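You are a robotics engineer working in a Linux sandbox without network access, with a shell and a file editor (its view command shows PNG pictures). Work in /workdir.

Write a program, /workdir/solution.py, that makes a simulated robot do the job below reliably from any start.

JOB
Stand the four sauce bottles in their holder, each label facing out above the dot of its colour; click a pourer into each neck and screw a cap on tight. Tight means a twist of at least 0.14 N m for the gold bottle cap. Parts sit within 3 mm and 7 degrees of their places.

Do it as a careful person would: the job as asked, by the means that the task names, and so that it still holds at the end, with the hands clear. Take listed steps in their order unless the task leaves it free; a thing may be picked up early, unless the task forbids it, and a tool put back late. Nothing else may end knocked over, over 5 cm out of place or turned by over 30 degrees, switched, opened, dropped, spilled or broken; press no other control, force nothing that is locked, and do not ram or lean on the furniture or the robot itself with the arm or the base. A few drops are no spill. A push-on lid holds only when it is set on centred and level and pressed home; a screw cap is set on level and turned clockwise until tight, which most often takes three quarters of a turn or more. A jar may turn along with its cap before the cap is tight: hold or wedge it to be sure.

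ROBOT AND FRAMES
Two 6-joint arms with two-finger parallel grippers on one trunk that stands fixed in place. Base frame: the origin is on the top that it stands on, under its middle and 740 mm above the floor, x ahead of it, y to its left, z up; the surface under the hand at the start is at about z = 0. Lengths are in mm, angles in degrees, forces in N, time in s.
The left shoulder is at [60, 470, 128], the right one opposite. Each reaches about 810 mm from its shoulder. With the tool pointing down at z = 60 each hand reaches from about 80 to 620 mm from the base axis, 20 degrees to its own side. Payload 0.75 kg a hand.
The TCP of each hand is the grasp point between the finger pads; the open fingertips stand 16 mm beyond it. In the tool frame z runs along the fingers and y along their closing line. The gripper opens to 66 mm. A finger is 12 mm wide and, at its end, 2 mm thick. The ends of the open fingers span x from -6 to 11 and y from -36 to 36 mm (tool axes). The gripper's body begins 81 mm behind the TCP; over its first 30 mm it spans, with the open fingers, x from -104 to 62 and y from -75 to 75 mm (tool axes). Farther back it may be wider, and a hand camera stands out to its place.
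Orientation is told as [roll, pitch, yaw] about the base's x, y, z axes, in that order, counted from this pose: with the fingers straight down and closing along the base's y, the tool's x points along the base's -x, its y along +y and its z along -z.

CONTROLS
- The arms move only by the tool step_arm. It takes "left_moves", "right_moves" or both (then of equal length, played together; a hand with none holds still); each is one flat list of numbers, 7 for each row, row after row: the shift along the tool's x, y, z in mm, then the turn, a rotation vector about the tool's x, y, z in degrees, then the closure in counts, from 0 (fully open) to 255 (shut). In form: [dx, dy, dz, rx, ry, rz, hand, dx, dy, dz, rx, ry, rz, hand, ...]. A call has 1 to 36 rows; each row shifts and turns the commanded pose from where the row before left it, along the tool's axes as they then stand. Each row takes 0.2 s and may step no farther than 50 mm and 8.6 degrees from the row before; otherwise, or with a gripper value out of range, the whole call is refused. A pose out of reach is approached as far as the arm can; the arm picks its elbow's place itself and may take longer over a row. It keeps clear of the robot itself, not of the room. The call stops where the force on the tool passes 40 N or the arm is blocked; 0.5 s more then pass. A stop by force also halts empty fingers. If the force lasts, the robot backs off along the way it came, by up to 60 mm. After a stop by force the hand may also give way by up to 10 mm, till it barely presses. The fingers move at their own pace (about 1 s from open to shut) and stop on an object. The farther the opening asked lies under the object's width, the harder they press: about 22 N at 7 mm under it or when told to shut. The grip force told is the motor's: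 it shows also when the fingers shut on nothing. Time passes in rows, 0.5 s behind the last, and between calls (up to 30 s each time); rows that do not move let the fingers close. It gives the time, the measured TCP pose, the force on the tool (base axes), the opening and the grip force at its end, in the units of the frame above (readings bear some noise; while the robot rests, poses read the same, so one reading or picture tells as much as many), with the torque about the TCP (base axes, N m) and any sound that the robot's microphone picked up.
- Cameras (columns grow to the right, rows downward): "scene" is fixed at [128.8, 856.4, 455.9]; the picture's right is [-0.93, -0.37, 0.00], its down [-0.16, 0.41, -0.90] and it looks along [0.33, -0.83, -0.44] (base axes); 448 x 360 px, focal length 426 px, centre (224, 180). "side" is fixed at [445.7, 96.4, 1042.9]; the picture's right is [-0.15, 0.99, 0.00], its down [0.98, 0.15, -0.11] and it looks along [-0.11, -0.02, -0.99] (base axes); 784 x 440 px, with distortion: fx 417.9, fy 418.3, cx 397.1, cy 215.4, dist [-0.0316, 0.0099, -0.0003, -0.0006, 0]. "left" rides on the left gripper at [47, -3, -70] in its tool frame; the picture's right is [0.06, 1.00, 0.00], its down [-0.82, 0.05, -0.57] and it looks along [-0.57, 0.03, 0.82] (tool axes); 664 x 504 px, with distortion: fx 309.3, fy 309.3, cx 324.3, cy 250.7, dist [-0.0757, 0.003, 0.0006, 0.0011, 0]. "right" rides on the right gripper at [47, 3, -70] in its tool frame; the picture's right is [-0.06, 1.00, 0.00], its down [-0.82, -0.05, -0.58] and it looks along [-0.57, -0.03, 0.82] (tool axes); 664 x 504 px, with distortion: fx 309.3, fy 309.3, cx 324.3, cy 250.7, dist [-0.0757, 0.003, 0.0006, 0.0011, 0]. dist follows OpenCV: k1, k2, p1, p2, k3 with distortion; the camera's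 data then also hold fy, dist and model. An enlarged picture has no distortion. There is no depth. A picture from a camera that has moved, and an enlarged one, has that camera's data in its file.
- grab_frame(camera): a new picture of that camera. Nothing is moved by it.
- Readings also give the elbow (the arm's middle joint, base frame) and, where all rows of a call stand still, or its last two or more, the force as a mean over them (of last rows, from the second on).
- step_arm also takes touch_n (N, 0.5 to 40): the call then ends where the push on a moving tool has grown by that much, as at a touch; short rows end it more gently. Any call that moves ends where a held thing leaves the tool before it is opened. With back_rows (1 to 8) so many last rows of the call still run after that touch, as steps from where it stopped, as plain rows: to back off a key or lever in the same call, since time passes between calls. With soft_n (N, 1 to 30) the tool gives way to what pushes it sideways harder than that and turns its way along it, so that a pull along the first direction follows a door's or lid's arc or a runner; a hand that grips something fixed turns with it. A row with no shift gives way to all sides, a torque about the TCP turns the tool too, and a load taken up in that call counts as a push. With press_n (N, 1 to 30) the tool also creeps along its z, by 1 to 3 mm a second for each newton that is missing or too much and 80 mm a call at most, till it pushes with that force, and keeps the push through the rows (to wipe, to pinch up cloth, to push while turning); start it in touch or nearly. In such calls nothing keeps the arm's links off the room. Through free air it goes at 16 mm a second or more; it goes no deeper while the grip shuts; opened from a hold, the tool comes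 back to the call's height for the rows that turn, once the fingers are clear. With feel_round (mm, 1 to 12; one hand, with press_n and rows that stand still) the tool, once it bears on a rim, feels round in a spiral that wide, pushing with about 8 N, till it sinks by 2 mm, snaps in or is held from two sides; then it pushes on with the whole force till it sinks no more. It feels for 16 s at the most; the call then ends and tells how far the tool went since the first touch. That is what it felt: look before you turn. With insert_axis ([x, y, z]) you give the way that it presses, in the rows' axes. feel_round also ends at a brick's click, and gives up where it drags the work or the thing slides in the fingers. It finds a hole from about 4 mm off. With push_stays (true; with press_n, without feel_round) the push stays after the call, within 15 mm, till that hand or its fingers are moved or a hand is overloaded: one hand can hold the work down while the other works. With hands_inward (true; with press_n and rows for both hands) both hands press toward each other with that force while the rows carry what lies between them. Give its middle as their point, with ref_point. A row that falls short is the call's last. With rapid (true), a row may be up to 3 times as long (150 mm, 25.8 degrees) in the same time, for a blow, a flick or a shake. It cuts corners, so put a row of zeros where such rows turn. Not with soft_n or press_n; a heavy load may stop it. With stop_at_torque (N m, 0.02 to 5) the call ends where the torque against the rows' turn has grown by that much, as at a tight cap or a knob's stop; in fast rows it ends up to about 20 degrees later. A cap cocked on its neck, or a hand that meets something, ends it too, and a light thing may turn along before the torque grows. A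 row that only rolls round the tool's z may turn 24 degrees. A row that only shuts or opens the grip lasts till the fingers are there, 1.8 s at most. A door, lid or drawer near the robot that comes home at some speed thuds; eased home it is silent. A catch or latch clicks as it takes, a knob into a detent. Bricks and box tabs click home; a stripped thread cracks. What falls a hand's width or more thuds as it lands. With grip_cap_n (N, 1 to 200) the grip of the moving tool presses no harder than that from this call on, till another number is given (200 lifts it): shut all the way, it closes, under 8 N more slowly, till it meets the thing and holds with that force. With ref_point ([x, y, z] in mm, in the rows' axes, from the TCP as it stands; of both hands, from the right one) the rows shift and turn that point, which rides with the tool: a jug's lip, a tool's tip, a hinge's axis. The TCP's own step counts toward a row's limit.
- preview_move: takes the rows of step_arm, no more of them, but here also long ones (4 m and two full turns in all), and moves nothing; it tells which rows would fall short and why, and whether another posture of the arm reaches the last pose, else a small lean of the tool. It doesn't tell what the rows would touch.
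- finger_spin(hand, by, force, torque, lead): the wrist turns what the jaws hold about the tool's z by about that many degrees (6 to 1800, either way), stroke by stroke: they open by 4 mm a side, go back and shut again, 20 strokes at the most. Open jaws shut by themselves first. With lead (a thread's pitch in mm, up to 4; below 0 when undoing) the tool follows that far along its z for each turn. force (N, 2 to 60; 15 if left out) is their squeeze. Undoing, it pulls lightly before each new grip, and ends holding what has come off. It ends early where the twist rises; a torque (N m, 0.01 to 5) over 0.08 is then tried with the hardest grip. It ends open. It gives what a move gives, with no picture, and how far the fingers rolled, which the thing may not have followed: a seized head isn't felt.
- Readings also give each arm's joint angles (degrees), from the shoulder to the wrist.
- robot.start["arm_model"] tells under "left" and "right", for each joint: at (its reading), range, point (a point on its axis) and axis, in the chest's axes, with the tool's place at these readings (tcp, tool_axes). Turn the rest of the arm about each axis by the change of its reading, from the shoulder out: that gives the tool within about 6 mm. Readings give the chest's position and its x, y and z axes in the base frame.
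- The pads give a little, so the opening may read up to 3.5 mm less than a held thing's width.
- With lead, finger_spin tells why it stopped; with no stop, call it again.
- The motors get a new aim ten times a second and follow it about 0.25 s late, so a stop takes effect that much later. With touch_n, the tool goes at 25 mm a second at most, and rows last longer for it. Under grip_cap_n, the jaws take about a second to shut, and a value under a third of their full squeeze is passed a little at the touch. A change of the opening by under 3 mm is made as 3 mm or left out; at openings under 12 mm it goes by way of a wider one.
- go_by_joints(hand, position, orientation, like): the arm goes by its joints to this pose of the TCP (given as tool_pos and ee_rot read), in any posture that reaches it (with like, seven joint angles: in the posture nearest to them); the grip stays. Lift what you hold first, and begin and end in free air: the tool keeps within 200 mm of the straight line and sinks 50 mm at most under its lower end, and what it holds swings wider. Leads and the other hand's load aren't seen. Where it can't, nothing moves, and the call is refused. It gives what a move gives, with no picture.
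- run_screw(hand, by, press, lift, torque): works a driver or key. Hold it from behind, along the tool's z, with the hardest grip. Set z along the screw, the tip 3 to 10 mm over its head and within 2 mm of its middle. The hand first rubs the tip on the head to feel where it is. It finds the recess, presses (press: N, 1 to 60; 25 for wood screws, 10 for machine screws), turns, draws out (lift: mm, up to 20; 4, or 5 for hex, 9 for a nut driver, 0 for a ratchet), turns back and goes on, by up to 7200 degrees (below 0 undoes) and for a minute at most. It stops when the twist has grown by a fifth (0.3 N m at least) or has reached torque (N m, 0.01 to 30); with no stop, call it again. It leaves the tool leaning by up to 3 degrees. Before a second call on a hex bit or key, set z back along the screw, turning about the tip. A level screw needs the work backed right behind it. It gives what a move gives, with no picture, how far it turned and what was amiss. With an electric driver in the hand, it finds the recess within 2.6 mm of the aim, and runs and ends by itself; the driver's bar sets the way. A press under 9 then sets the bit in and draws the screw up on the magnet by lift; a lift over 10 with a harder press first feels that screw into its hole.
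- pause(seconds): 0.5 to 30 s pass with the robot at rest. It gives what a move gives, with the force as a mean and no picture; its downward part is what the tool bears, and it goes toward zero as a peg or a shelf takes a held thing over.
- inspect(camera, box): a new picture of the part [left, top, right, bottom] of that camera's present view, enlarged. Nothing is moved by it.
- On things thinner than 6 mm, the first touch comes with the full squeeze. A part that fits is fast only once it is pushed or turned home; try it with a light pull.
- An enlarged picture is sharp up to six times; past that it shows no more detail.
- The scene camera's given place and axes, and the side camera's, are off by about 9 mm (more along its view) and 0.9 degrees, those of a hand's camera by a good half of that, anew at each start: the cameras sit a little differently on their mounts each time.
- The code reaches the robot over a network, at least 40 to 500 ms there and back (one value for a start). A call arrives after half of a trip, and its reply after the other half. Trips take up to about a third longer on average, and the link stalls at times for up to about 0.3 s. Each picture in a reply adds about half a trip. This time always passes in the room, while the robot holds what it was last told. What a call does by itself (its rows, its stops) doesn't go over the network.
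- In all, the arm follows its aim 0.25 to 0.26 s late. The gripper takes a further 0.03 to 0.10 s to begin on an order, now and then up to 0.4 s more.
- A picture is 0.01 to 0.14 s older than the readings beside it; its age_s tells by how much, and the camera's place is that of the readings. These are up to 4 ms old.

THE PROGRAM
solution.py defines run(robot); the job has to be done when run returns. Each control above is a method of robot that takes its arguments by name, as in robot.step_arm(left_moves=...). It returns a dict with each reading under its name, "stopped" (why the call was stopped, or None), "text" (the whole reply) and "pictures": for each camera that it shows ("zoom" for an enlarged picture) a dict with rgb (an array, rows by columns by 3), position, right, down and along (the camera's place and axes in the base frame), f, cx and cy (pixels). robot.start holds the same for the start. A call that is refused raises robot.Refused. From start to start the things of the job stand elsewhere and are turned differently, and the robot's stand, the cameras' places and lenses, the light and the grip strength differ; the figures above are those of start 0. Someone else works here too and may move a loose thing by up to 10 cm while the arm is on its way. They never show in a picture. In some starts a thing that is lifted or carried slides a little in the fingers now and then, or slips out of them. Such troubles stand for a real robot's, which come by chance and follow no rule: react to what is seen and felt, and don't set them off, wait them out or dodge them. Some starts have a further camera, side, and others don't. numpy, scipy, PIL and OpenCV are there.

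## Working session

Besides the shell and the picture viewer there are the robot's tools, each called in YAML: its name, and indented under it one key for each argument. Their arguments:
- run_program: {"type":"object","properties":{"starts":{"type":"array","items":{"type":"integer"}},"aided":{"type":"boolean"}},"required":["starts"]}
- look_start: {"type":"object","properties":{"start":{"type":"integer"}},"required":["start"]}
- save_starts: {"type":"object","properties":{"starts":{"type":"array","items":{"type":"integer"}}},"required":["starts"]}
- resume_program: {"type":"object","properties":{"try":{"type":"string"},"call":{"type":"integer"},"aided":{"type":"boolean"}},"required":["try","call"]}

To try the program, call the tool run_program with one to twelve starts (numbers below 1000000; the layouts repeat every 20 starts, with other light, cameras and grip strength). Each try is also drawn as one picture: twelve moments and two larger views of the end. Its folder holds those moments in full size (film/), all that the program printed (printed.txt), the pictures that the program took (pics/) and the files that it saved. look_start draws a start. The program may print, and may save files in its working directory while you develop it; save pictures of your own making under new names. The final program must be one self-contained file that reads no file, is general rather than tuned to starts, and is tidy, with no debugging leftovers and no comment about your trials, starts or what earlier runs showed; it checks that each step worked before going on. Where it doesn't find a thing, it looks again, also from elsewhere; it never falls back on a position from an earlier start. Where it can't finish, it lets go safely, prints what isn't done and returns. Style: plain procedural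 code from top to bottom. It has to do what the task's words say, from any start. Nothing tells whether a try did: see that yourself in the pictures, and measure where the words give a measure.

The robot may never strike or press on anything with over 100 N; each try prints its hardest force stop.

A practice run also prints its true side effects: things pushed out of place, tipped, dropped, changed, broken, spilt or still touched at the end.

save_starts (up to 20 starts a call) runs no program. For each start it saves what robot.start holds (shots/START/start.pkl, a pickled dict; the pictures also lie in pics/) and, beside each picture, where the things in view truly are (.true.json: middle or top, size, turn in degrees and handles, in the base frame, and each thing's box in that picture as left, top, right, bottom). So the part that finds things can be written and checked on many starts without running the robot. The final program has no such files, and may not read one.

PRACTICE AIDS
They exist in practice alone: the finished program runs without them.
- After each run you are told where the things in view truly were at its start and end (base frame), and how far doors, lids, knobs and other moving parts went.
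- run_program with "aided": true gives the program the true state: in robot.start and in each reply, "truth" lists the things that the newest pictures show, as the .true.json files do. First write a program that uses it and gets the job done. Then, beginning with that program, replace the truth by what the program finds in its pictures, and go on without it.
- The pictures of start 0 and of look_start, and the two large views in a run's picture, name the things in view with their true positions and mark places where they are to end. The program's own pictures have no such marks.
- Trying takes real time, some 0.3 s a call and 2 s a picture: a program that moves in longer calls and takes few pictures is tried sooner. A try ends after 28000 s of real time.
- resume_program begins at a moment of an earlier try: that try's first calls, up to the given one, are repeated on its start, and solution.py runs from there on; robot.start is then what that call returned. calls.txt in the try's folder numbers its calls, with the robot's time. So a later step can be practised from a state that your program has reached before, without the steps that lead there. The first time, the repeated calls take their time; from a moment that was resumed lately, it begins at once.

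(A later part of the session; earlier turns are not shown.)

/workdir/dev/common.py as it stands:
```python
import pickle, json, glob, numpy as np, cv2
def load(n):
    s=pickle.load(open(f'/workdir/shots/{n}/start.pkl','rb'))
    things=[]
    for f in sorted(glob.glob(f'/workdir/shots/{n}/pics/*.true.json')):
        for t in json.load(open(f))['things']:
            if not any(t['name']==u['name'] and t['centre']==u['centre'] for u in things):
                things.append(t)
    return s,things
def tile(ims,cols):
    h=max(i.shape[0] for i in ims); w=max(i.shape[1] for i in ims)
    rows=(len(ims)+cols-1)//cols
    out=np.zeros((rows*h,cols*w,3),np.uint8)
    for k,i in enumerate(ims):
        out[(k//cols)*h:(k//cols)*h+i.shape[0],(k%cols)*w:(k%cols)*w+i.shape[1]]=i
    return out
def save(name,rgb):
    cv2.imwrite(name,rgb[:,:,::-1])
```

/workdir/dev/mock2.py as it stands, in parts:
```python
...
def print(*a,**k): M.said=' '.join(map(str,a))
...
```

run_program:
  starts: [300,301,302,303,304,305,306,307,308,309,310,311]

```text
start 300: the program ran to its end; ended at 1260 s after 555 calls; force stops 0; side effects: none; picture: runs/043_start300/film.png
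truly, at the start (base frame, mm): oak bottle holder middle [279.0, 167.0, 16.0], turned 5.0 degrees; chocolate sauce bottle middle [382.0, 40.0, 52.0], turned -35.0 degrees; raspberry sauce bottle middle [415.0, 331.0, 52.0], turned 150.0 degrees; lemon sauce bottle middle [423.0, -207.0, 52.0], turned -32.0 degrees; blueberry sauce bottle middle [668.0, 256.0, 52.0], turned -114.0 degrees; white pourer middle [203.0, 404.0, 12.0], turned -167.0 degrees; white pourer middle [549.0, 384.0, 12.0], turned 173.0 degrees; white pourer middle [486.0, 223.0, 12.0], turned 14.0 degrees; white pourer middle [332.0, 301.0, 12.0], turned -139.0 degrees; gold bottle cap middle [474.0, 54.0, 16.0], turned 38.0 degrees; gold bottle cap middle [381.0, -50.0, 16.0], turned 118.0 degrees; gold bottle cap middle [279.0, -246.0, 16.0], turned -43.0 degrees; gold bottle cap middle [311.0, -62.0, 16.0], turned -65.0 degrees; bottling leaflet middle [650.0, -5.0, 133.0], turned -93.0 degrees
truly, at the end (base frame, mm): oak bottle holder middle [279.0, 167.0, 16.0], turned 5.0 degrees; chocolate sauce bottle middle [169.0, 157.0, 62.0], turned 3.0 degrees; raspberry sauce bottle middle [242.0, 164.0, 62.0], turned 2.0 degrees; lemon sauce bottle middle [317.0, 171.0, 62.0], turned 4.0 degrees; blueberry sauce bottle middle [390.0, 177.0, 62.0], turned 3.0 degrees; white pourer middle [242.0, 164.0, 117.0], turned -39.0 degrees; white pourer middle [317.0, 171.0, 117.0], turned -62.0 degrees; white pourer middle [390.0, 177.0, 117.0], turned 102.0 degrees; gold bottle cap middle [169.0, 157.0, 116.0], turned -147.0 degrees; gold bottle cap middle [317.0, 171.0, 116.0], turned -74.0 degrees; gold bottle cap middle [390.0, 177.0, 116.0], turned 177.0 degrees; gold bottle cap middle [242.0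, 164.0, 116.0], turned 108.0 degrees
Done: four bottles stand in the holder, with pourers clicked in and caps tight.

start 301: the program ran to its end; ended at 1595 s after 689 calls; force stops 0; side effects: none; picture: runs/043_start301/film.png
truly, at the start (base frame, mm): oak bottle holder middle [424.0, 87.0, 16.0], turned 119.0 degrees; chocolate sauce bottle middle [202.0, 48.0, 52.0], turned -87.0 degrees; raspberry sauce bottle middle [300.0, 453.0, 52.0], turned 93.0 degrees; lemon sauce bottle middle [390.0, -310.0, 52.0], turned 21.0 degrees; blueberry sauce bottle middle [419.0, 349.0, 52.0], turned 111.0 degrees; white pourer middle [285.0, 70.0, 12.0], turned -4.0 degrees; white pourer middle [199.0, 103.0, 12.0], turned -73.0 degrees; white pourer middle [176.0, 161.0, 12.0], turned -136.0 degrees; white pourer middle [272.0, 391.0, 12.0], turned -173.0 degrees; gold bottle cap middle [191.0, -130.0, 16.0], turned -29.0 degrees; gold bottle cap middle [337.0, -133.0, 16.0], turned 164.0 degrees; gold bottle cap middle [430.0, -167.0, 16.0], turned 126.0 degrees; gold bottle cap middle [186.0, -234.0, 16.0], turned -17.0 degrees; bottling leaflet middle [645.0, 121.0, 133.0], turned -90.0 degrees
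truly, at the end (base frame, mm): oak bottle holder middle [406.0, 74.0, 16.0], turned 112.0 degrees; chocolate sauce bottle middle [447.0, -29.0, 62.0], turned 110.0 degrees; raspberry sauce bottle middle [419.0, 40.0, 62.0], turned 111.0 degrees; lemon sauce bottle middle [392.0, 108.0, 62.0], turned 111.0 degrees; blueberry sauce bottle middle [365.0, 177.0, 62.0], turned 109.0 degrees; white pourer middle [447.0, -29.0, 117.0], turned 90.0 degrees; white pourer middle [365.0, 177.0, 117.0], turned 129.0 degrees; white pourer middle [392.0, 108.0, 117.0], turned 48.0 degrees; white pourer middle [419.0, 40.0, 117.0], turned -19.0 degrees; gold bottle cap middle [419.0, 40.0, 116.0], turned 180.0 degrees; gold bottle cap middle [392.0, 108.0, 116.0], turned 48.0 degrees; gold bottle cap middle [365.0, 177.0, 116.0], turned 22.0 degrees; gold bottle cap middle [447.0, -29.0, 116.0], turned 152.0 degrees
Done: four bottles stand in the holder, with pourers clicked in and caps tight.

start 302: the program ran to its end; ended at 1420 s after 648 calls; force stops 0; side effects: none; picture: runs/043_start302/film.png
truly, at the start (base frame, mm): oak bottle holder middle [171.0, 112.0, 16.0], turned -1.0 degrees; chocolate sauce bottle middle [187.0, -353.0, 52.0], turned -65.0 degrees; raspberry sauce bottle middle [510.0, 341.0, 52.0], turned -9.0 degrees; lemon sauce bottle middle [547.0, -321.0, 52.0], turned 50.0 degrees; blueberry sauce bottle middle [463.0, 201.0, 52.0], turned 132.0 degrees; white pourer middle [457.0, 5.0, 12.0], turned -152.0 degrees; white pourer middle [220.0, 237.0, 12.0], turned -147.0 degrees; white pourer middle [322.0, -93.0, 12.0], turned -121.0 degrees; white pourer middle [383.0, 307.0, 12.0], turned 101.0 degrees; gold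 bottle cap middle [289.0, -4.0, 16.0], turned 139.0 degrees; gold bottle cap middle [301.0, -266.0, 16.0], turned 0.0 degrees; gold bottle cap middle [373.0, -32.0, 16.0], turned 26.0 degrees; gold bottle cap middle [164.0, -44.0, 16.0], turned -152.0 degrees; bottling leaflet middle [608.0, -38.0, 133.0], turned -91.0 degrees
truly, at the end (base frame, mm): oak bottle holder middle [185.0, 118.0, 16.0], turned -11.0 degrees; chocolate sauce bottle middle [77.0, 140.0, 62.0], turned -12.0 degrees; raspberry sauce bottle middle [149.0, 126.0, 62.0], turned -13.0 degrees; lemon sauce bottle middle [222.0, 110.0, 62.0], turned -11.0 degrees; blueberry sauce bottle middle [294.0, 96.0, 62.0], turned -13.0 degrees; white pourer middle [222.0, 110.0, 117.0], turned -65.0 degrees; white pourer middle [149.0, 126.0, 117.0], turned 110.0 degrees; white pourer middle [294.0, 96.0, 117.0], turned -125.0 degrees; white pourer middle [77.0, 140.0, 117.0], turned -105.0 degrees; gold bottle cap middle [77.0, 140.0, 116.0], turned -114.0 degrees; gold bottle cap middle [294.0, 96.0, 116.0], turned 176.0 degrees; gold bottle cap middle [222.0, 110.0, 116.0], turned -144.0 degrees; gold bottle cap middle [149.0, 126.0, 116.0], turned 4.0 degrees
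Done: four bottles stand in the holder, with pourers clicked in and caps tight.

start 303: the program ran to its end; ended at 1337 s after 511 calls; force stops 0; side effects: none; picture: runs/043_start303/film.png
truly, at the start (base frame, mm): oak bottle holder middle [266.0, -60.0, 16.0], turned 91.0 degrees; chocolate sauce bottle middle [409.0, -2.0, 52.0], turned -138.0 degrees; raspberry sauce bottle middle [379.0, 154.0, 52.0], turned 72.0 degrees; lemon sauce bottle middle [411.0, -266.0, 52.0], turned -98.0 degrees; blueberry sauce bottle middle [439.0, 297.0, 52.0], turned 12.0 degrees; white pourer middle [287.0, 300.0, 12.0], turned -70.0 degrees; white pourer middle [157.0, 85.0, 12.0], turned -51.0 degrees; white pourer middle [542.0, 238.0, 12.0], turned 168.0 degrees; white pourer middle [397.0, 68.0, 12.0], turned -7.0 degrees; gold bottle cap middle [475.0, -351.0, 16.0], turned 147.0 degrees; gold bottle cap middle [313.0, -276.0, 16.0], turned -110.0 degrees; gold bottle cap middle [391.0, -110.0, 16.0], turned -74.0 degrees; gold bottle cap middle [386.0, -366.0, 16.0], turned -39.0 degrees
truly, at the end (base frame, mm): oak bottle holder middle [266.0, -60.0, 16.0], turned 91.0 degrees; chocolate sauce bottle middle [267.0, -171.0, 62.0], turned 90.0 degrees; raspberry sauce bottle middle [266.0, -97.0, 62.0], turned 89.0 degrees; lemon sauce bottle middle [265.0, -23.0, 62.0], turned 89.0 degrees; blueberry sauce bottle middle [264.0, 51.0, 62.0], turned 89.0 degrees; white pourer middle [264.0, 51.0, 117.0], turned 58.0 degrees; white pourer middle [267.0, -171.0, 117.0], turned 136.0 degrees; white pourer middle [265.0, -23.0, 117.0], turned -24.0 degrees; white pourer middle [266.0, -97.0, 117.0], turned 168.0 degrees; gold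 bottle cap middle [265.0, -23.0, 116.0], turned -7.0 degrees; gold bottle cap middle [266.0, -97.0, 116.0], turned 14.0 degrees; gold bottle cap middle [264.0, 51.0, 116.0], turned -12.0 degrees; gold bottle cap middle [267.0, -171.0, 116.0], turned 165.0 degrees
Done: four bottles stand in the holder, with pourers clicked in and caps tight.

start 304: the program ran to its end; ended at 1227 s after 538 calls; force stops 0; side effects: none; picture: runs/043_start304/film.png
truly, at the start (base frame, mm): oak bottle holder middle [261.0, 9.0, 16.0], turned 128.0 degrees; chocolate sauce bottle middle [432.0, -107.0, 52.0], turned -103.0 degrees; raspberry sauce bottle middle [344.0, 215.0, 52.0], turned -67.0 degrees; lemon sauce bottle middle [280.0, -362.0, 52.0], turned -157.0 degrees; blueberry sauce bottle middle [101.0, 203.0, 52.0], turned -154.0 degrees; white pourer middle [432.0, 69.0, 12.0], turned -162.0 degrees; white pourer middle [435.0, 283.0, 12.0], turned -8.0 degrees; white pourer middle [241.0, 236.0, 12.0], turned 75.0 degrees; white pourer middle [403.0, 350.0, 12.0], turned 171.0 degrees; gold bottle cap middle [206.0, -192.0, 16.0], turned 16.0 degrees; gold bottle cap middle [300.0, -209.0, 16.0], turned -3.0 degrees; gold bottle cap middle [389.0, -230.0, 16.0], turned 104.0 degrees; gold bottle cap middle [91.0, -320.0, 16.0], turned -74.0 degrees; bottling leaflet middle [602.0, 15.0, 133.0], turned -92.0 degrees
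truly, at the end (base frame, mm): oak bottle holder middle [260.0, 8.0, 16.0], turned 127.0 degrees; chocolate sauce bottle middle [327.0, -80.0, 62.0], turned 125.0 degrees; raspberry sauce bottle middle [283.0, -21.0, 62.0], turned 125.0 degrees; lemon sauce bottle middle [238.0, 38.0, 62.0], turned 124.0 degrees; blueberry sauce bottle middle [193.0, 96.0, 62.0], turned 126.0 degrees; white pourer middle [327.0, -80.0, 117.0], turned -83.0 degrees; white pourer middle [283.0, -21.0, 117.0], turned -57.0 degrees; white pourer middle [238.0, 38.0, 117.0], turned -148.0 degrees; white pourer middle [193.0, 96.0, 117.0], turned -86.0 degrees; gold bottle cap middle [327.0, -80.0, 116.0], turned 155.0 degrees; gold bottle cap middle [283.0, -21.0, 116.0], turned 177.0 degrees; gold bottle cap middle [238.0, 38.0, 116.0], turned 31.0 degrees; gold bottle cap middle [193.0, 96.0, 116.0], turned -89.0 degrees
Done: four bottles stand in the holder, with pourers clicked in and caps tight.

start 305: the program ran to its end; ended at 1166 s after 516 calls; force stops 0; side effects: none; picture: runs/043_start305/film.png
truly, at the start (base frame, mm): oak bottle holder middle [334.0, 142.0, 16.0], turned -91.0 degrees; chocolate sauce bottle middle [342.0, -154.0, 52.0], turned 172.0 degrees; raspberry sauce bottle middle [110.0, 264.0, 52.0], turned 37.0 degrees; lemon sauce bottle middle [417.0, 41.0, 52.0], turned -27.0 degrees; blueberry sauce bottle middle [426.0, 427.0, 52.0], turned -140.0 degrees; white pourer middle [418.0, 167.0, 12.0], turned -126.0 degrees; white pourer middle [243.0, 188.0, 12.0], turned 129.0 degrees; white pourer middle [143.0, 178.0, 12.0], turned -36.0 degrees; white pourer middle [261.0, 320.0, 12.0], turned -156.0 degrees;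 gold bottle cap middle [365.0, -318.0, 16.0], turned 179.0 degrees; gold bottle cap middle [476.0, -173.0, 16.0], turned -14.0 degrees; gold bottle cap middle [264.0, -176.0, 16.0], turned -48.0 degrees; gold bottle cap middle [233.0, -19.0, 16.0], turned -124.0 degrees; bottling leaflet middle [615.0, 118.0, 133.0], turned -91.0 degrees
truly, at the end (base frame, mm): oak bottle holder middle [334.0, 142.0, 16.0], turned -91.0 degrees; chocolate sauce bottle middle [336.0, 253.0, 62.0], turned -93.0 degrees; raspberry sauce bottle middle [335.0, 179.0, 62.0], turned -93.0 degrees; lemon sauce bottle middle [334.0, 105.0, 62.0], turned -93.0 degrees; blueberry sauce bottle middle [332.0, 31.0, 62.0], turned -93.0 degrees; white pourer middle [332.0, 31.0, 117.0], turned 20.0 degrees; white pourer middle [334.0, 105.0, 117.0], turned 26.0 degrees; white pourer middle [335.0, 179.0, 117.0], turned 132.0 degrees; white pourer middle [336.0, 253.0, 117.0], turned -42.0 degrees; gold bottle cap middle [332.0, 31.0, 116.0], turned 66.0 degrees; gold bottle cap middle [334.0, 105.0, 116.0], turned -106.0 degrees; gold bottle cap middle [335.0, 179.0, 116.0], turned -179.0 degrees; gold bottle cap middle [336.0, 253.0, 116.0], turned 10.0 degrees
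Done: four bottles stand in the holder, with pourers clicked in and caps tight.

start 306: the program ran to its end; ended at 1283 s after 537 calls; force stops 0; side effects: none; picture: runs/043_start306/film.png
truly, at the start (base frame, mm): oak bottle holder middle [245.0, -190.0, 16.0], turned 3.0 degrees; chocolate sauce bottle middle [467.0, -283.0, 52.0], turned -11.0 degrees; raspberry sauce bottle middle [306.0, 96.0, 52.0], turned 28.0 degrees; lemon sauce bottle middle [259.0, -308.0, 52.0], turned -24.0 degrees; blueberry sauce bottle middle [391.0, 245.0, 52.0], turned -150.0 degrees; white pourer middle [139.0, 205.0, 12.0], turned -20.0 degrees; white pourer middle [303.0, 406.0, 12.0], turned -76.0 degrees; white pourer middle [175.0, 139.0, 12.0], turned 3.0 degrees; white pourer middle [537.0, 345.0, 12.0], turned -80.0 degrees; gold bottle cap middle [233.0, 48.0, 16.0], turned -17.0 degrees; gold bottle cap middle [341.0, -71.0, 16.0], turned 92.0 degrees; gold bottle cap middle [202.0, -50.0, 16.0], turned 94.0 degrees; gold bottle cap middle [410.0, -17.0, 16.0], turned -41.0 degrees; bottling leaflet middle [584.0, 13.0, 133.0], turned -96.0 degrees
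truly, at the end (base frame, mm): oak bottle holder middle [266.0, -197.0, 16.0], turned 6.0 degrees; chocolate sauce bottle middle [156.0, -209.0, 62.0], turned 4.0 degrees; raspberry sauce bottle middle [229.0, -201.0, 62.0], turned 3.0 degrees; lemon sauce bottle middle [303.0, -193.0, 62.0], turned 4.0 degrees; blueberry sauce bottle middle [377.0, -184.0, 62.0], turned 5.0 degrees; white pourer middle [229.0, -201.0, 117.0], turned 84.0 degrees; white pourer middle [156.0, -209.0, 117.0], turned -176.0 degrees; white pourer middle [377.0, -184.0, 117.0], turned 14.0 degrees; gold bottle cap middle [377.0, -184.0, 116.0], turned 109.0 degrees; gold bottle cap middle [156.0, -209.0, 116.0], turned -100.0 degrees; gold bottle cap middle [229.0, -201.0, 116.0], turned -125.0 degrees; gold bottle cap middle [303.0, -193.0, 116.0], turned 105.0 degrees
Done: four bottles stand in the holder, with pourers clicked in and caps tight.

start 307: the program ran to its end; ended at 1292 s after 507 calls; force stops 0; side effects: none; picture: runs/043_start307/film.png
truly, at the start (base frame, mm): oak bottle holder middle [285.0, -143.0, 16.0], turned -179.0 degrees; chocolate sauce bottle middle [449.0, -455.0, 52.0], turned 137.0 degrees; raspberry sauce bottle middle [367.0, 231.0, 52.0], turned -78.0 degrees; lemon sauce bottle middle [458.0, -342.0, 52.0], turned 41.0 degrees; blueberry sauce bottle middle [204.0, 242.0, 52.0], turned -91.0 degrees; white pourer middle [366.0, 86.0, 12.0], turned -5.0 degrees; white pourer middle [312.0, 155.0, 12.0], turned 170.0 degrees; white pourer middle [462.0, 291.0, 12.0], turned -99.0 degrees; white pourer middle [435.0, -12.0, 12.0], turned 18.0 degrees; gold bottle cap middle [156.0, -296.0, 16.0], turned 106.0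 degrees; gold bottle cap middle [282.0, 41.0, 16.0], turned -107.0 degrees; gold bottle cap middle [381.0, -243.0, 16.0], turned 129.0 degrees; gold bottle cap middle [318.0, -315.0, 16.0], turned -90.0 degrees; bottling leaflet middle [649.0, -50.0, 133.0], turned -90.0 degrees
truly, at the end (base frame, mm): oak bottle holder middle [285.0, -144.0, 16.0], turned -180.0 degrees; chocolate sauce bottle middle [396.0, -143.0, 62.0], turned 178.0 degrees; raspberry sauce bottle middle [322.0, -143.0, 62.0], turned 178.0 degrees; lemon sauce bottle middle [248.0, -144.0, 62.0], turned 178.0 degrees; blueberry sauce bottle middle [174.0, -144.0, 62.0], turned 178.0 degrees; white pourer middle [322.0, -143.0, 117.0], turned -139.0 degrees; white pourer middle [248.0, -144.0, 117.0], turned 43.0 degrees; white pourer middle [174.0, -144.0, 117.0], turned 116.0 degrees; gold bottle cap middle [396.0, -143.0, 116.0], turned -97.0 degrees; gold bottle cap middle [174.0, -144.0, 116.0], turned 62.0 degrees; gold bottle cap middle [248.0, -144.0, 116.0], turned 48.0 degrees; gold bottle cap middle [322.0, -143.0, 116.0], turned 89.0 degrees
Done: four bottles stand in the holder, with pourers clicked in and caps tight.

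start 308: the program ran to its end; ended at 1079 s after 473 calls; force stops 0; side effects: none; picture: runs/043_start308/film.png
truly, at the start (base frame, mm): oak bottle holder middle [375.0, -82.0, 16.0], turned 90.0 degrees; chocolate sauce bottle middle [413.0, -309.0, 52.0], turned -3.0 degrees; raspberry sauce bottle middle [148.0, 73.0, 52.0], turned 56.0 degrees; lemon sauce bottle middle [185.0, -105.0, 52.0], turned 173.0 degrees; blueberry sauce bottle middle [350.0, 128.0, 52.0], turned 47.0 degrees; white pourer middle [127.0, 247.0, 12.0], turned -169.0 degrees; white pourer middle [488.0, 246.0, 12.0], turned 84.0 degrees; white pourer middle [458.0, -81.0, 12.0], turned -165.0 degrees; white pourer middle [203.0, 212.0, 12.0], turned 52.0 degrees; gold bottle cap middle [266.0, -74.0, 16.0], turned 15.0 degrees; gold bottle cap middle [214.0, -224.0, 16.0], turned 16.0 degrees; gold bottle cap middle [486.0, -452.0, 16.0], turned -80.0 degrees; gold bottle cap middle [268.0, -266.0, 16.0], turned 3.0 degrees; bottling leaflet middle [604.0, -120.0, 133.0], turned -92.0 degrees
truly, at the end (base frame, mm): oak bottle holder middle [375.0, -82.0, 16.0], turned 90.0 degrees; chocolate sauce bottle middle [375.0, -193.0, 62.0], turned 89.0 degrees; raspberry sauce bottle middle [375.0, -119.0, 62.0], turned 88.0 degrees; lemon sauce bottle middle [375.0, -45.0, 62.0], turned 88.0 degrees; blueberry sauce bottle middle [375.0, 29.0, 62.0], turned 88.0 degrees; white pourer middle [375.0, -119.0, 117.0], turned -76.0 degrees; white pourer middle [375.0, -193.0, 117.0], turned -127.0 degrees; white pourer middle [375.0, 29.0, 117.0], turned -149.0 degrees; gold bottle cap middle [375.0, 29.0, 116.0], turned -93.0 degrees; gold bottle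 cap middle [375.0, -119.0, 116.0], turned 164.0 degrees; gold bottle cap middle [375.0, -45.0, 116.0], turned 139.0 degrees; gold bottle cap middle [375.0, -193.0, 116.0], turned -139.0 degrees
Done: four bottles stand in the holder, with pourers clicked in and caps tight.

start 309: the program ran to its end; ended at 1220 s after 584 calls; force stops 0; side effects: none; picture: runs/043_start309/film.png
truly, at the start (base frame, mm): oak bottle holder middle [363.0, 93.0, 16.0], turned -178.0 degrees; chocolate sauce bottle middle [464.0, -81.0, 52.0], turned -111.0 degrees; raspberry sauce bottle middle [307.0, 230.0, 52.0], turned -2.0 degrees; lemon sauce bottle middle [327.0, -41.0, 52.0], turned -138.0 degrees; blueberry sauce bottle middle [578.0, 362.0, 52.0], turned 180.0 degrees; white pourer middle [439.0, 320.0, 12.0], turned 43.0 degrees; white pourer middle [247.0, 365.0, 12.0], turned 27.0 degrees; white pourer middle [459.0, 188.0, 12.0], turned -54.0 degrees; white pourer middle [473.0, 384.0, 12.0], turned -5.0 degrees; gold bottle cap middle [448.0, -278.0, 16.0], turned -41.0 degrees; gold bottle cap middle [497.0, -150.0, 16.0], turned 88.0 degrees; gold bottle cap middle [321.0, -271.0, 16.0], turned -73.0 degrees; gold bottle cap middle [356.0, -122.0, 16.0], turned 46.0 degrees; bottling leaflet middle [652.0, 70.0, 133.0], turned -91.0 degrees
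truly, at the end (base frame, mm): oak bottle holder middle [348.0, 108.0, 16.0], turned -170.0 degrees; chocolate sauce bottle middle [458.0, 128.0, 62.0], turned -171.0 degrees; raspberry sauce bottle middle [384.0, 115.0, 62.0], turned -172.0 degrees; lemon sauce bottle middle [312.0, 102.0, 62.0], turned -171.0 degrees; blueberry sauce bottle middle [239.0, 88.0, 62.0], turned -172.0 degrees; white pourer middle [458.0, 128.0, 117.0], turned 177.0 degrees; white pourer middle [312.0, 102.0, 117.0], turned 116.0 degrees; gold bottle cap middle [239.0, 88.0, 116.0], turned -112.0 degrees; gold bottle cap middle [384.0, 115.0, 116.0], turned -23.0 degrees; gold bottle cap middle [312.0, 102.0, 116.0], turned -178.0 degrees; gold bottle cap middle [458.0, 128.0, 116.0], turned -44.0 degrees
Done: four bottles stand in the holder, with pourers clicked in and caps tight.

start 310: the program ran to its end; ended at 1282 s after 526 calls; force stops 0; side effects: none; picture: runs/043_start310/film.png
truly, at the start (base frame, mm): oak bottle holder middle [251.0, 210.0, 16.0], turned 166.0 degrees; chocolate sauce bottle middle [407.0, -104.0, 52.0], turned 89.0 degrees; raspberry sauce bottle middle [510.0, 151.0, 52.0], turned 31.0 degrees; lemon sauce bottle middle [161.0, 80.0, 52.0], turned 2.0 degrees; blueberry sauce bottle middle [270.0, 434.0, 52.0], turned -41.0 degrees; white pourer middle [486.0, 303.0, 12.0], turned -139.0 degrees; white pourer middle [286.0, -90.0, 12.0], turned 166.0 degrees; white pourer middle [474.0, 356.0, 12.0], turned -5.0 degrees; white pourer middle [336.0, 416.0, 12.0], turned -91.0 degrees; gold bottle cap middle [523.0, -4.0, 16.0], turned -49.0 degrees; gold bottle cap middle [350.0, -331.0, 16.0], turned 103.0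 degrees; gold bottle cap middle [485.0, 69.0, 16.0], turned 38.0 degrees; gold bottle cap middle [314.0, -256.0, 16.0], turned -110.0 degrees; bottling leaflet middle [666.0, 7.0, 133.0], turned -90.0 degrees
truly, at the end (base frame, mm): oak bottle holder middle [251.0, 210.0, 16.0], turned 166.0 degrees; chocolate sauce bottle middle [359.0, 183.0, 62.0], turned 163.0 degrees; raspberry sauce bottle middle [287.0, 201.0, 62.0], turned 164.0 degrees; lemon sauce bottle middle [216.0, 218.0, 62.0], turned 165.0 degrees; blueberry sauce bottle middle [143.0, 236.0, 62.0], turned 165.0 degrees; white pourer middle [216.0, 218.0, 117.0], turned -30.0 degrees; white pourer middle [143.0, 236.0, 117.0], turned -44.0 degrees; white pourer middle [287.0, 201.0, 117.0], turned 151.0 degrees; white pourer middle [359.0, 183.0, 117.0], turned 39.0 degrees; gold bottle cap middle [287.0, 201.0, 116.0], turned 135.0 degrees; gold bottle cap middle [143.0, 236.0, 116.0], turned -77.0 degrees; gold bottle cap middle [359.0, 183.0, 116.0], turned -176.0 degrees; gold bottle cap middle [216.0, 218.0, 116.0], turned 43.0 degrees
Done: four bottles stand in the holder, with pourers clicked in and caps tight.

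start 311: the program ran to its end; ended at 1278 s after 597 calls; force stops 0; side effects: none; picture: runs/043_start311/film.png
truly, at the start (base frame, mm): oak bottle holder middle [294.0, -69.0, 16.0], turned 170.0 degrees; chocolate sauce bottle middle [335.0, -446.0, 52.0], turned 150.0 degrees; raspberry sauce bottle middle [388.0, 160.0, 52.0], turned 156.0 degrees; lemon sauce bottle middle [440.0, -225.0, 52.0], turned -128.0 degrees; blueberry sauce bottle middle [402.0, 248.0, 52.0], turned 32.0 degrees; white pourer middle [450.0, 183.0, 12.0], turned -87.0 degrees; white pourer middle [612.0, 250.0, 12.0], turned 4.0 degrees; white pourer middle [162.0, 341.0, 12.0], turned 73.0 degrees; white pourer middle [284.0, 159.0, 12.0], turned 148.0 degrees; gold bottle cap middle [144.0, -248.0, 16.0], turned -26.0 degrees; gold bottle cap middle [267.0, -299.0, 16.0], turned 154.0 degrees; gold bottle cap middle [326.0, -167.0, 16.0], turned 171.0 degrees; gold bottle cap middle [248.0, -235.0, 16.0], turned 23.0 degrees; bottling leaflet middle [594.0, -49.0, 133.0], turned -86.0 degrees
truly, at the end (base frame, mm): oak bottle holder middle [293.0, -69.0, 16.0], turned 170.0 degrees; chocolate sauce bottle middle [403.0, -88.0, 62.0], turned 169.0 degrees; raspberry sauce bottle middle [330.0, -76.0, 62.0], turned 169.0 degrees; lemon sauce bottle middle [257.0, -63.0, 62.0], turned 168.0 degrees; blueberry sauce bottle middle [184.0, -50.0, 62.0], turned 168.0 degrees; white pourer middle [330.0, -76.0, 117.0], turned 161.0 degrees; white pourer middle [184.0, -50.0, 117.0], turned 94.0 degrees; white pourer middle [257.0, -63.0, 117.0], turned -32.0 degrees; white pourer middle [403.0, -88.0, 117.0], turned 24.0 degrees; gold bottle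 cap middle [403.0, -88.0, 116.0], turned 105.0 degrees; gold bottle cap middle [330.0, -76.0, 116.0], turned -66.0 degrees; gold bottle cap middle [184.0, -50.0, 116.0], turned 89.0 degrees; gold bottle cap middle [257.0, -63.0, 116.0], turned -159.0 degrees
Done: four bottles stand in the holder, with pourers clicked in and caps tight.
```

```bash
cd /workdir && md5sum solution.py dev/plain_043.py && ls runs/043_start301 runs/043_start301/film | head -30; for s in $(seq 300 311); do echo -n "$s: $(wc -l < runs/043_start$s/calls.txt) calls; "; done; echo; ls runs/043_start301/pics | tail -4; head -3 runs/043_start301/calls.txt; grep -c -i -E "stop|thud|left the tool" runs/043_start*/calls.txt | tr '\n' ' '
```

```text
9909444175a7884663d6925c6e6b6689  solution.py
9909444175a7884663d6925c6e6b6689  dev/plain_043.py
runs/043_start301:
calls.txt
film
film.png
pics
printed.txt
solution.py

runs/043_start301/film:
00_0s.png
01_33s.png
02_83s.png
03_158s.png
04_231s.png
05_320s.png
06_510s.png
07_764s.png
08_999s.png
09_1176s.png
10_1376s.png
11_1595s.png
300: 555 calls; 301: 689 calls; 302: 648 calls; 303: 511 calls; 304: 538 calls; 305: 516 calls; 306: 537 calls; 307: 507 calls; 308: 473 calls; 309: 584 calls; 310: 526 calls; 311: 597 calls; 
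743_left.json
743_left.png
745_left.json
745_left.png
1 0.9 s go_by_joints
2 1.8 s go_by_joints
3 4.0 s step_arm
runs/043_start300/calls.txt:0 runs/043_start301/calls.txt:0 runs/043_start302/calls.txt:0 runs/043_start303/calls.txt:0 runs/043_start304/calls.txt:0 runs/043_start305/calls.txt:0 runs/043_start306/calls.txt:0 runs/043_start307/calls.txt:0 runs/043_start308/calls.txt:0 runs/043_start309/calls.txt:0 runs/043_start310/calls.txt:0 runs/043_start311/calls.txt:0 
```

View /workdir/runs/043_start301/film.png

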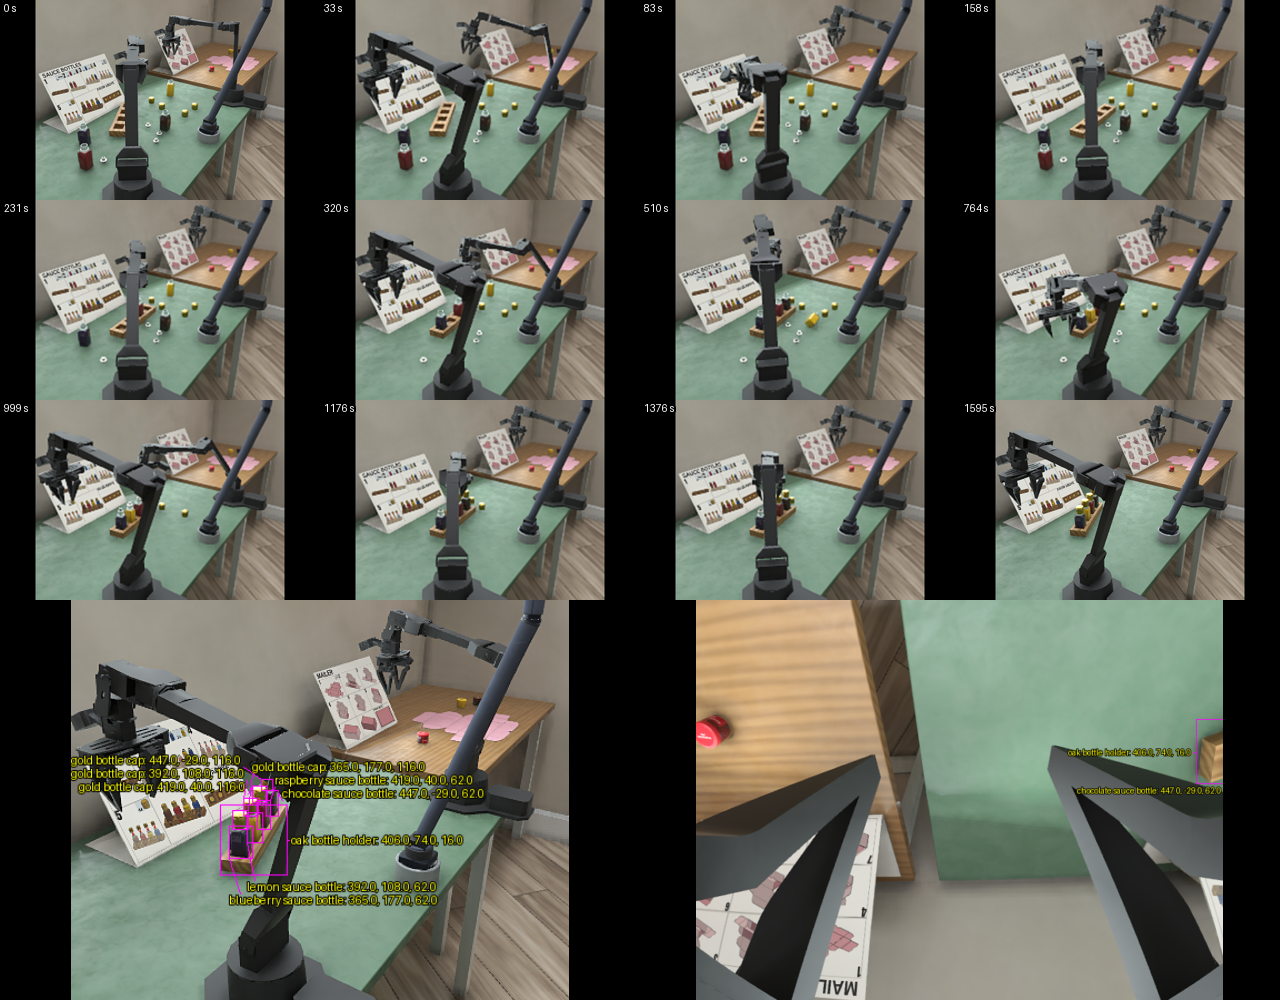

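```bash
cd /workdir && cat > /tmp/ev.py <<'E'
import sys,glob,json,os,cv2,numpy as np
sys.path.insert(0,'/workdir/dev')
from common import tile,save
ims=[]
for d in sorted(glob.glob('/workdir/runs/'+sys.argv[1])):
    fs=[f for f in sorted(glob.glob(d+'/pics/*.png'),key=lambda f:int(os.path.basename(f).split('_')[0])) if not os.path.basename(f).startswith('000')]
    calls=[l.split() for l in open(d+'/calls.txt') if l.split()[-1] in('grab_frame','inspect')]
    fs=fs[len(fs)-len(calls):]
    high=[json.load(open(f[:-4]+'.json'))['position'][2]>335 and c[-1]=='grab_frame' for f,c in zip(fs,calls)]
    k=20; ev=[]
    while k<len(fs):
        if sum(high[k:k+10])>=9 and high[k]:
            e=k
            while e<len(fs) and (high[e] or sum(high[e:e+3])>=2): e+=1
            zoom=e<len(fs) and calls[e][-1]=='inspect'
            ev.append((calls[k][1],e-k,zoom))
            for f in (fs[k-1],fs[min(e,len(fs)-1)]):
                im=cv2.resize(cv2.imread(f)[:,:,::-1],(266,200)).copy()
                cv2.putText(im,f'{d[-3:]} {float(calls[k][1]):.0f}s',(4,16),0,.55,(255,255,0),2); ims.append(im)
            k=e
        k+=1
    print(os.path.basename(d),ev)
if ims: save('view/a.png',tile(ims,6))
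E
python3 /tmp/ev.py '043*'
```

```text
043_start300 [('558.9', 12, True)]
043_start301 [('393.7', 12, True), ('505.1', 12, True), ('615.8', 12, True)]
043_start302 [('410.7', 12, True)]
043_start303 []
043_start304 []
043_start305 []
043_start306 []
043_start307 []
043_start308 []
043_start309 [('1035.6', 12, True)]
043_start310 []
043_start311 [('390.6', 12, True)]
```

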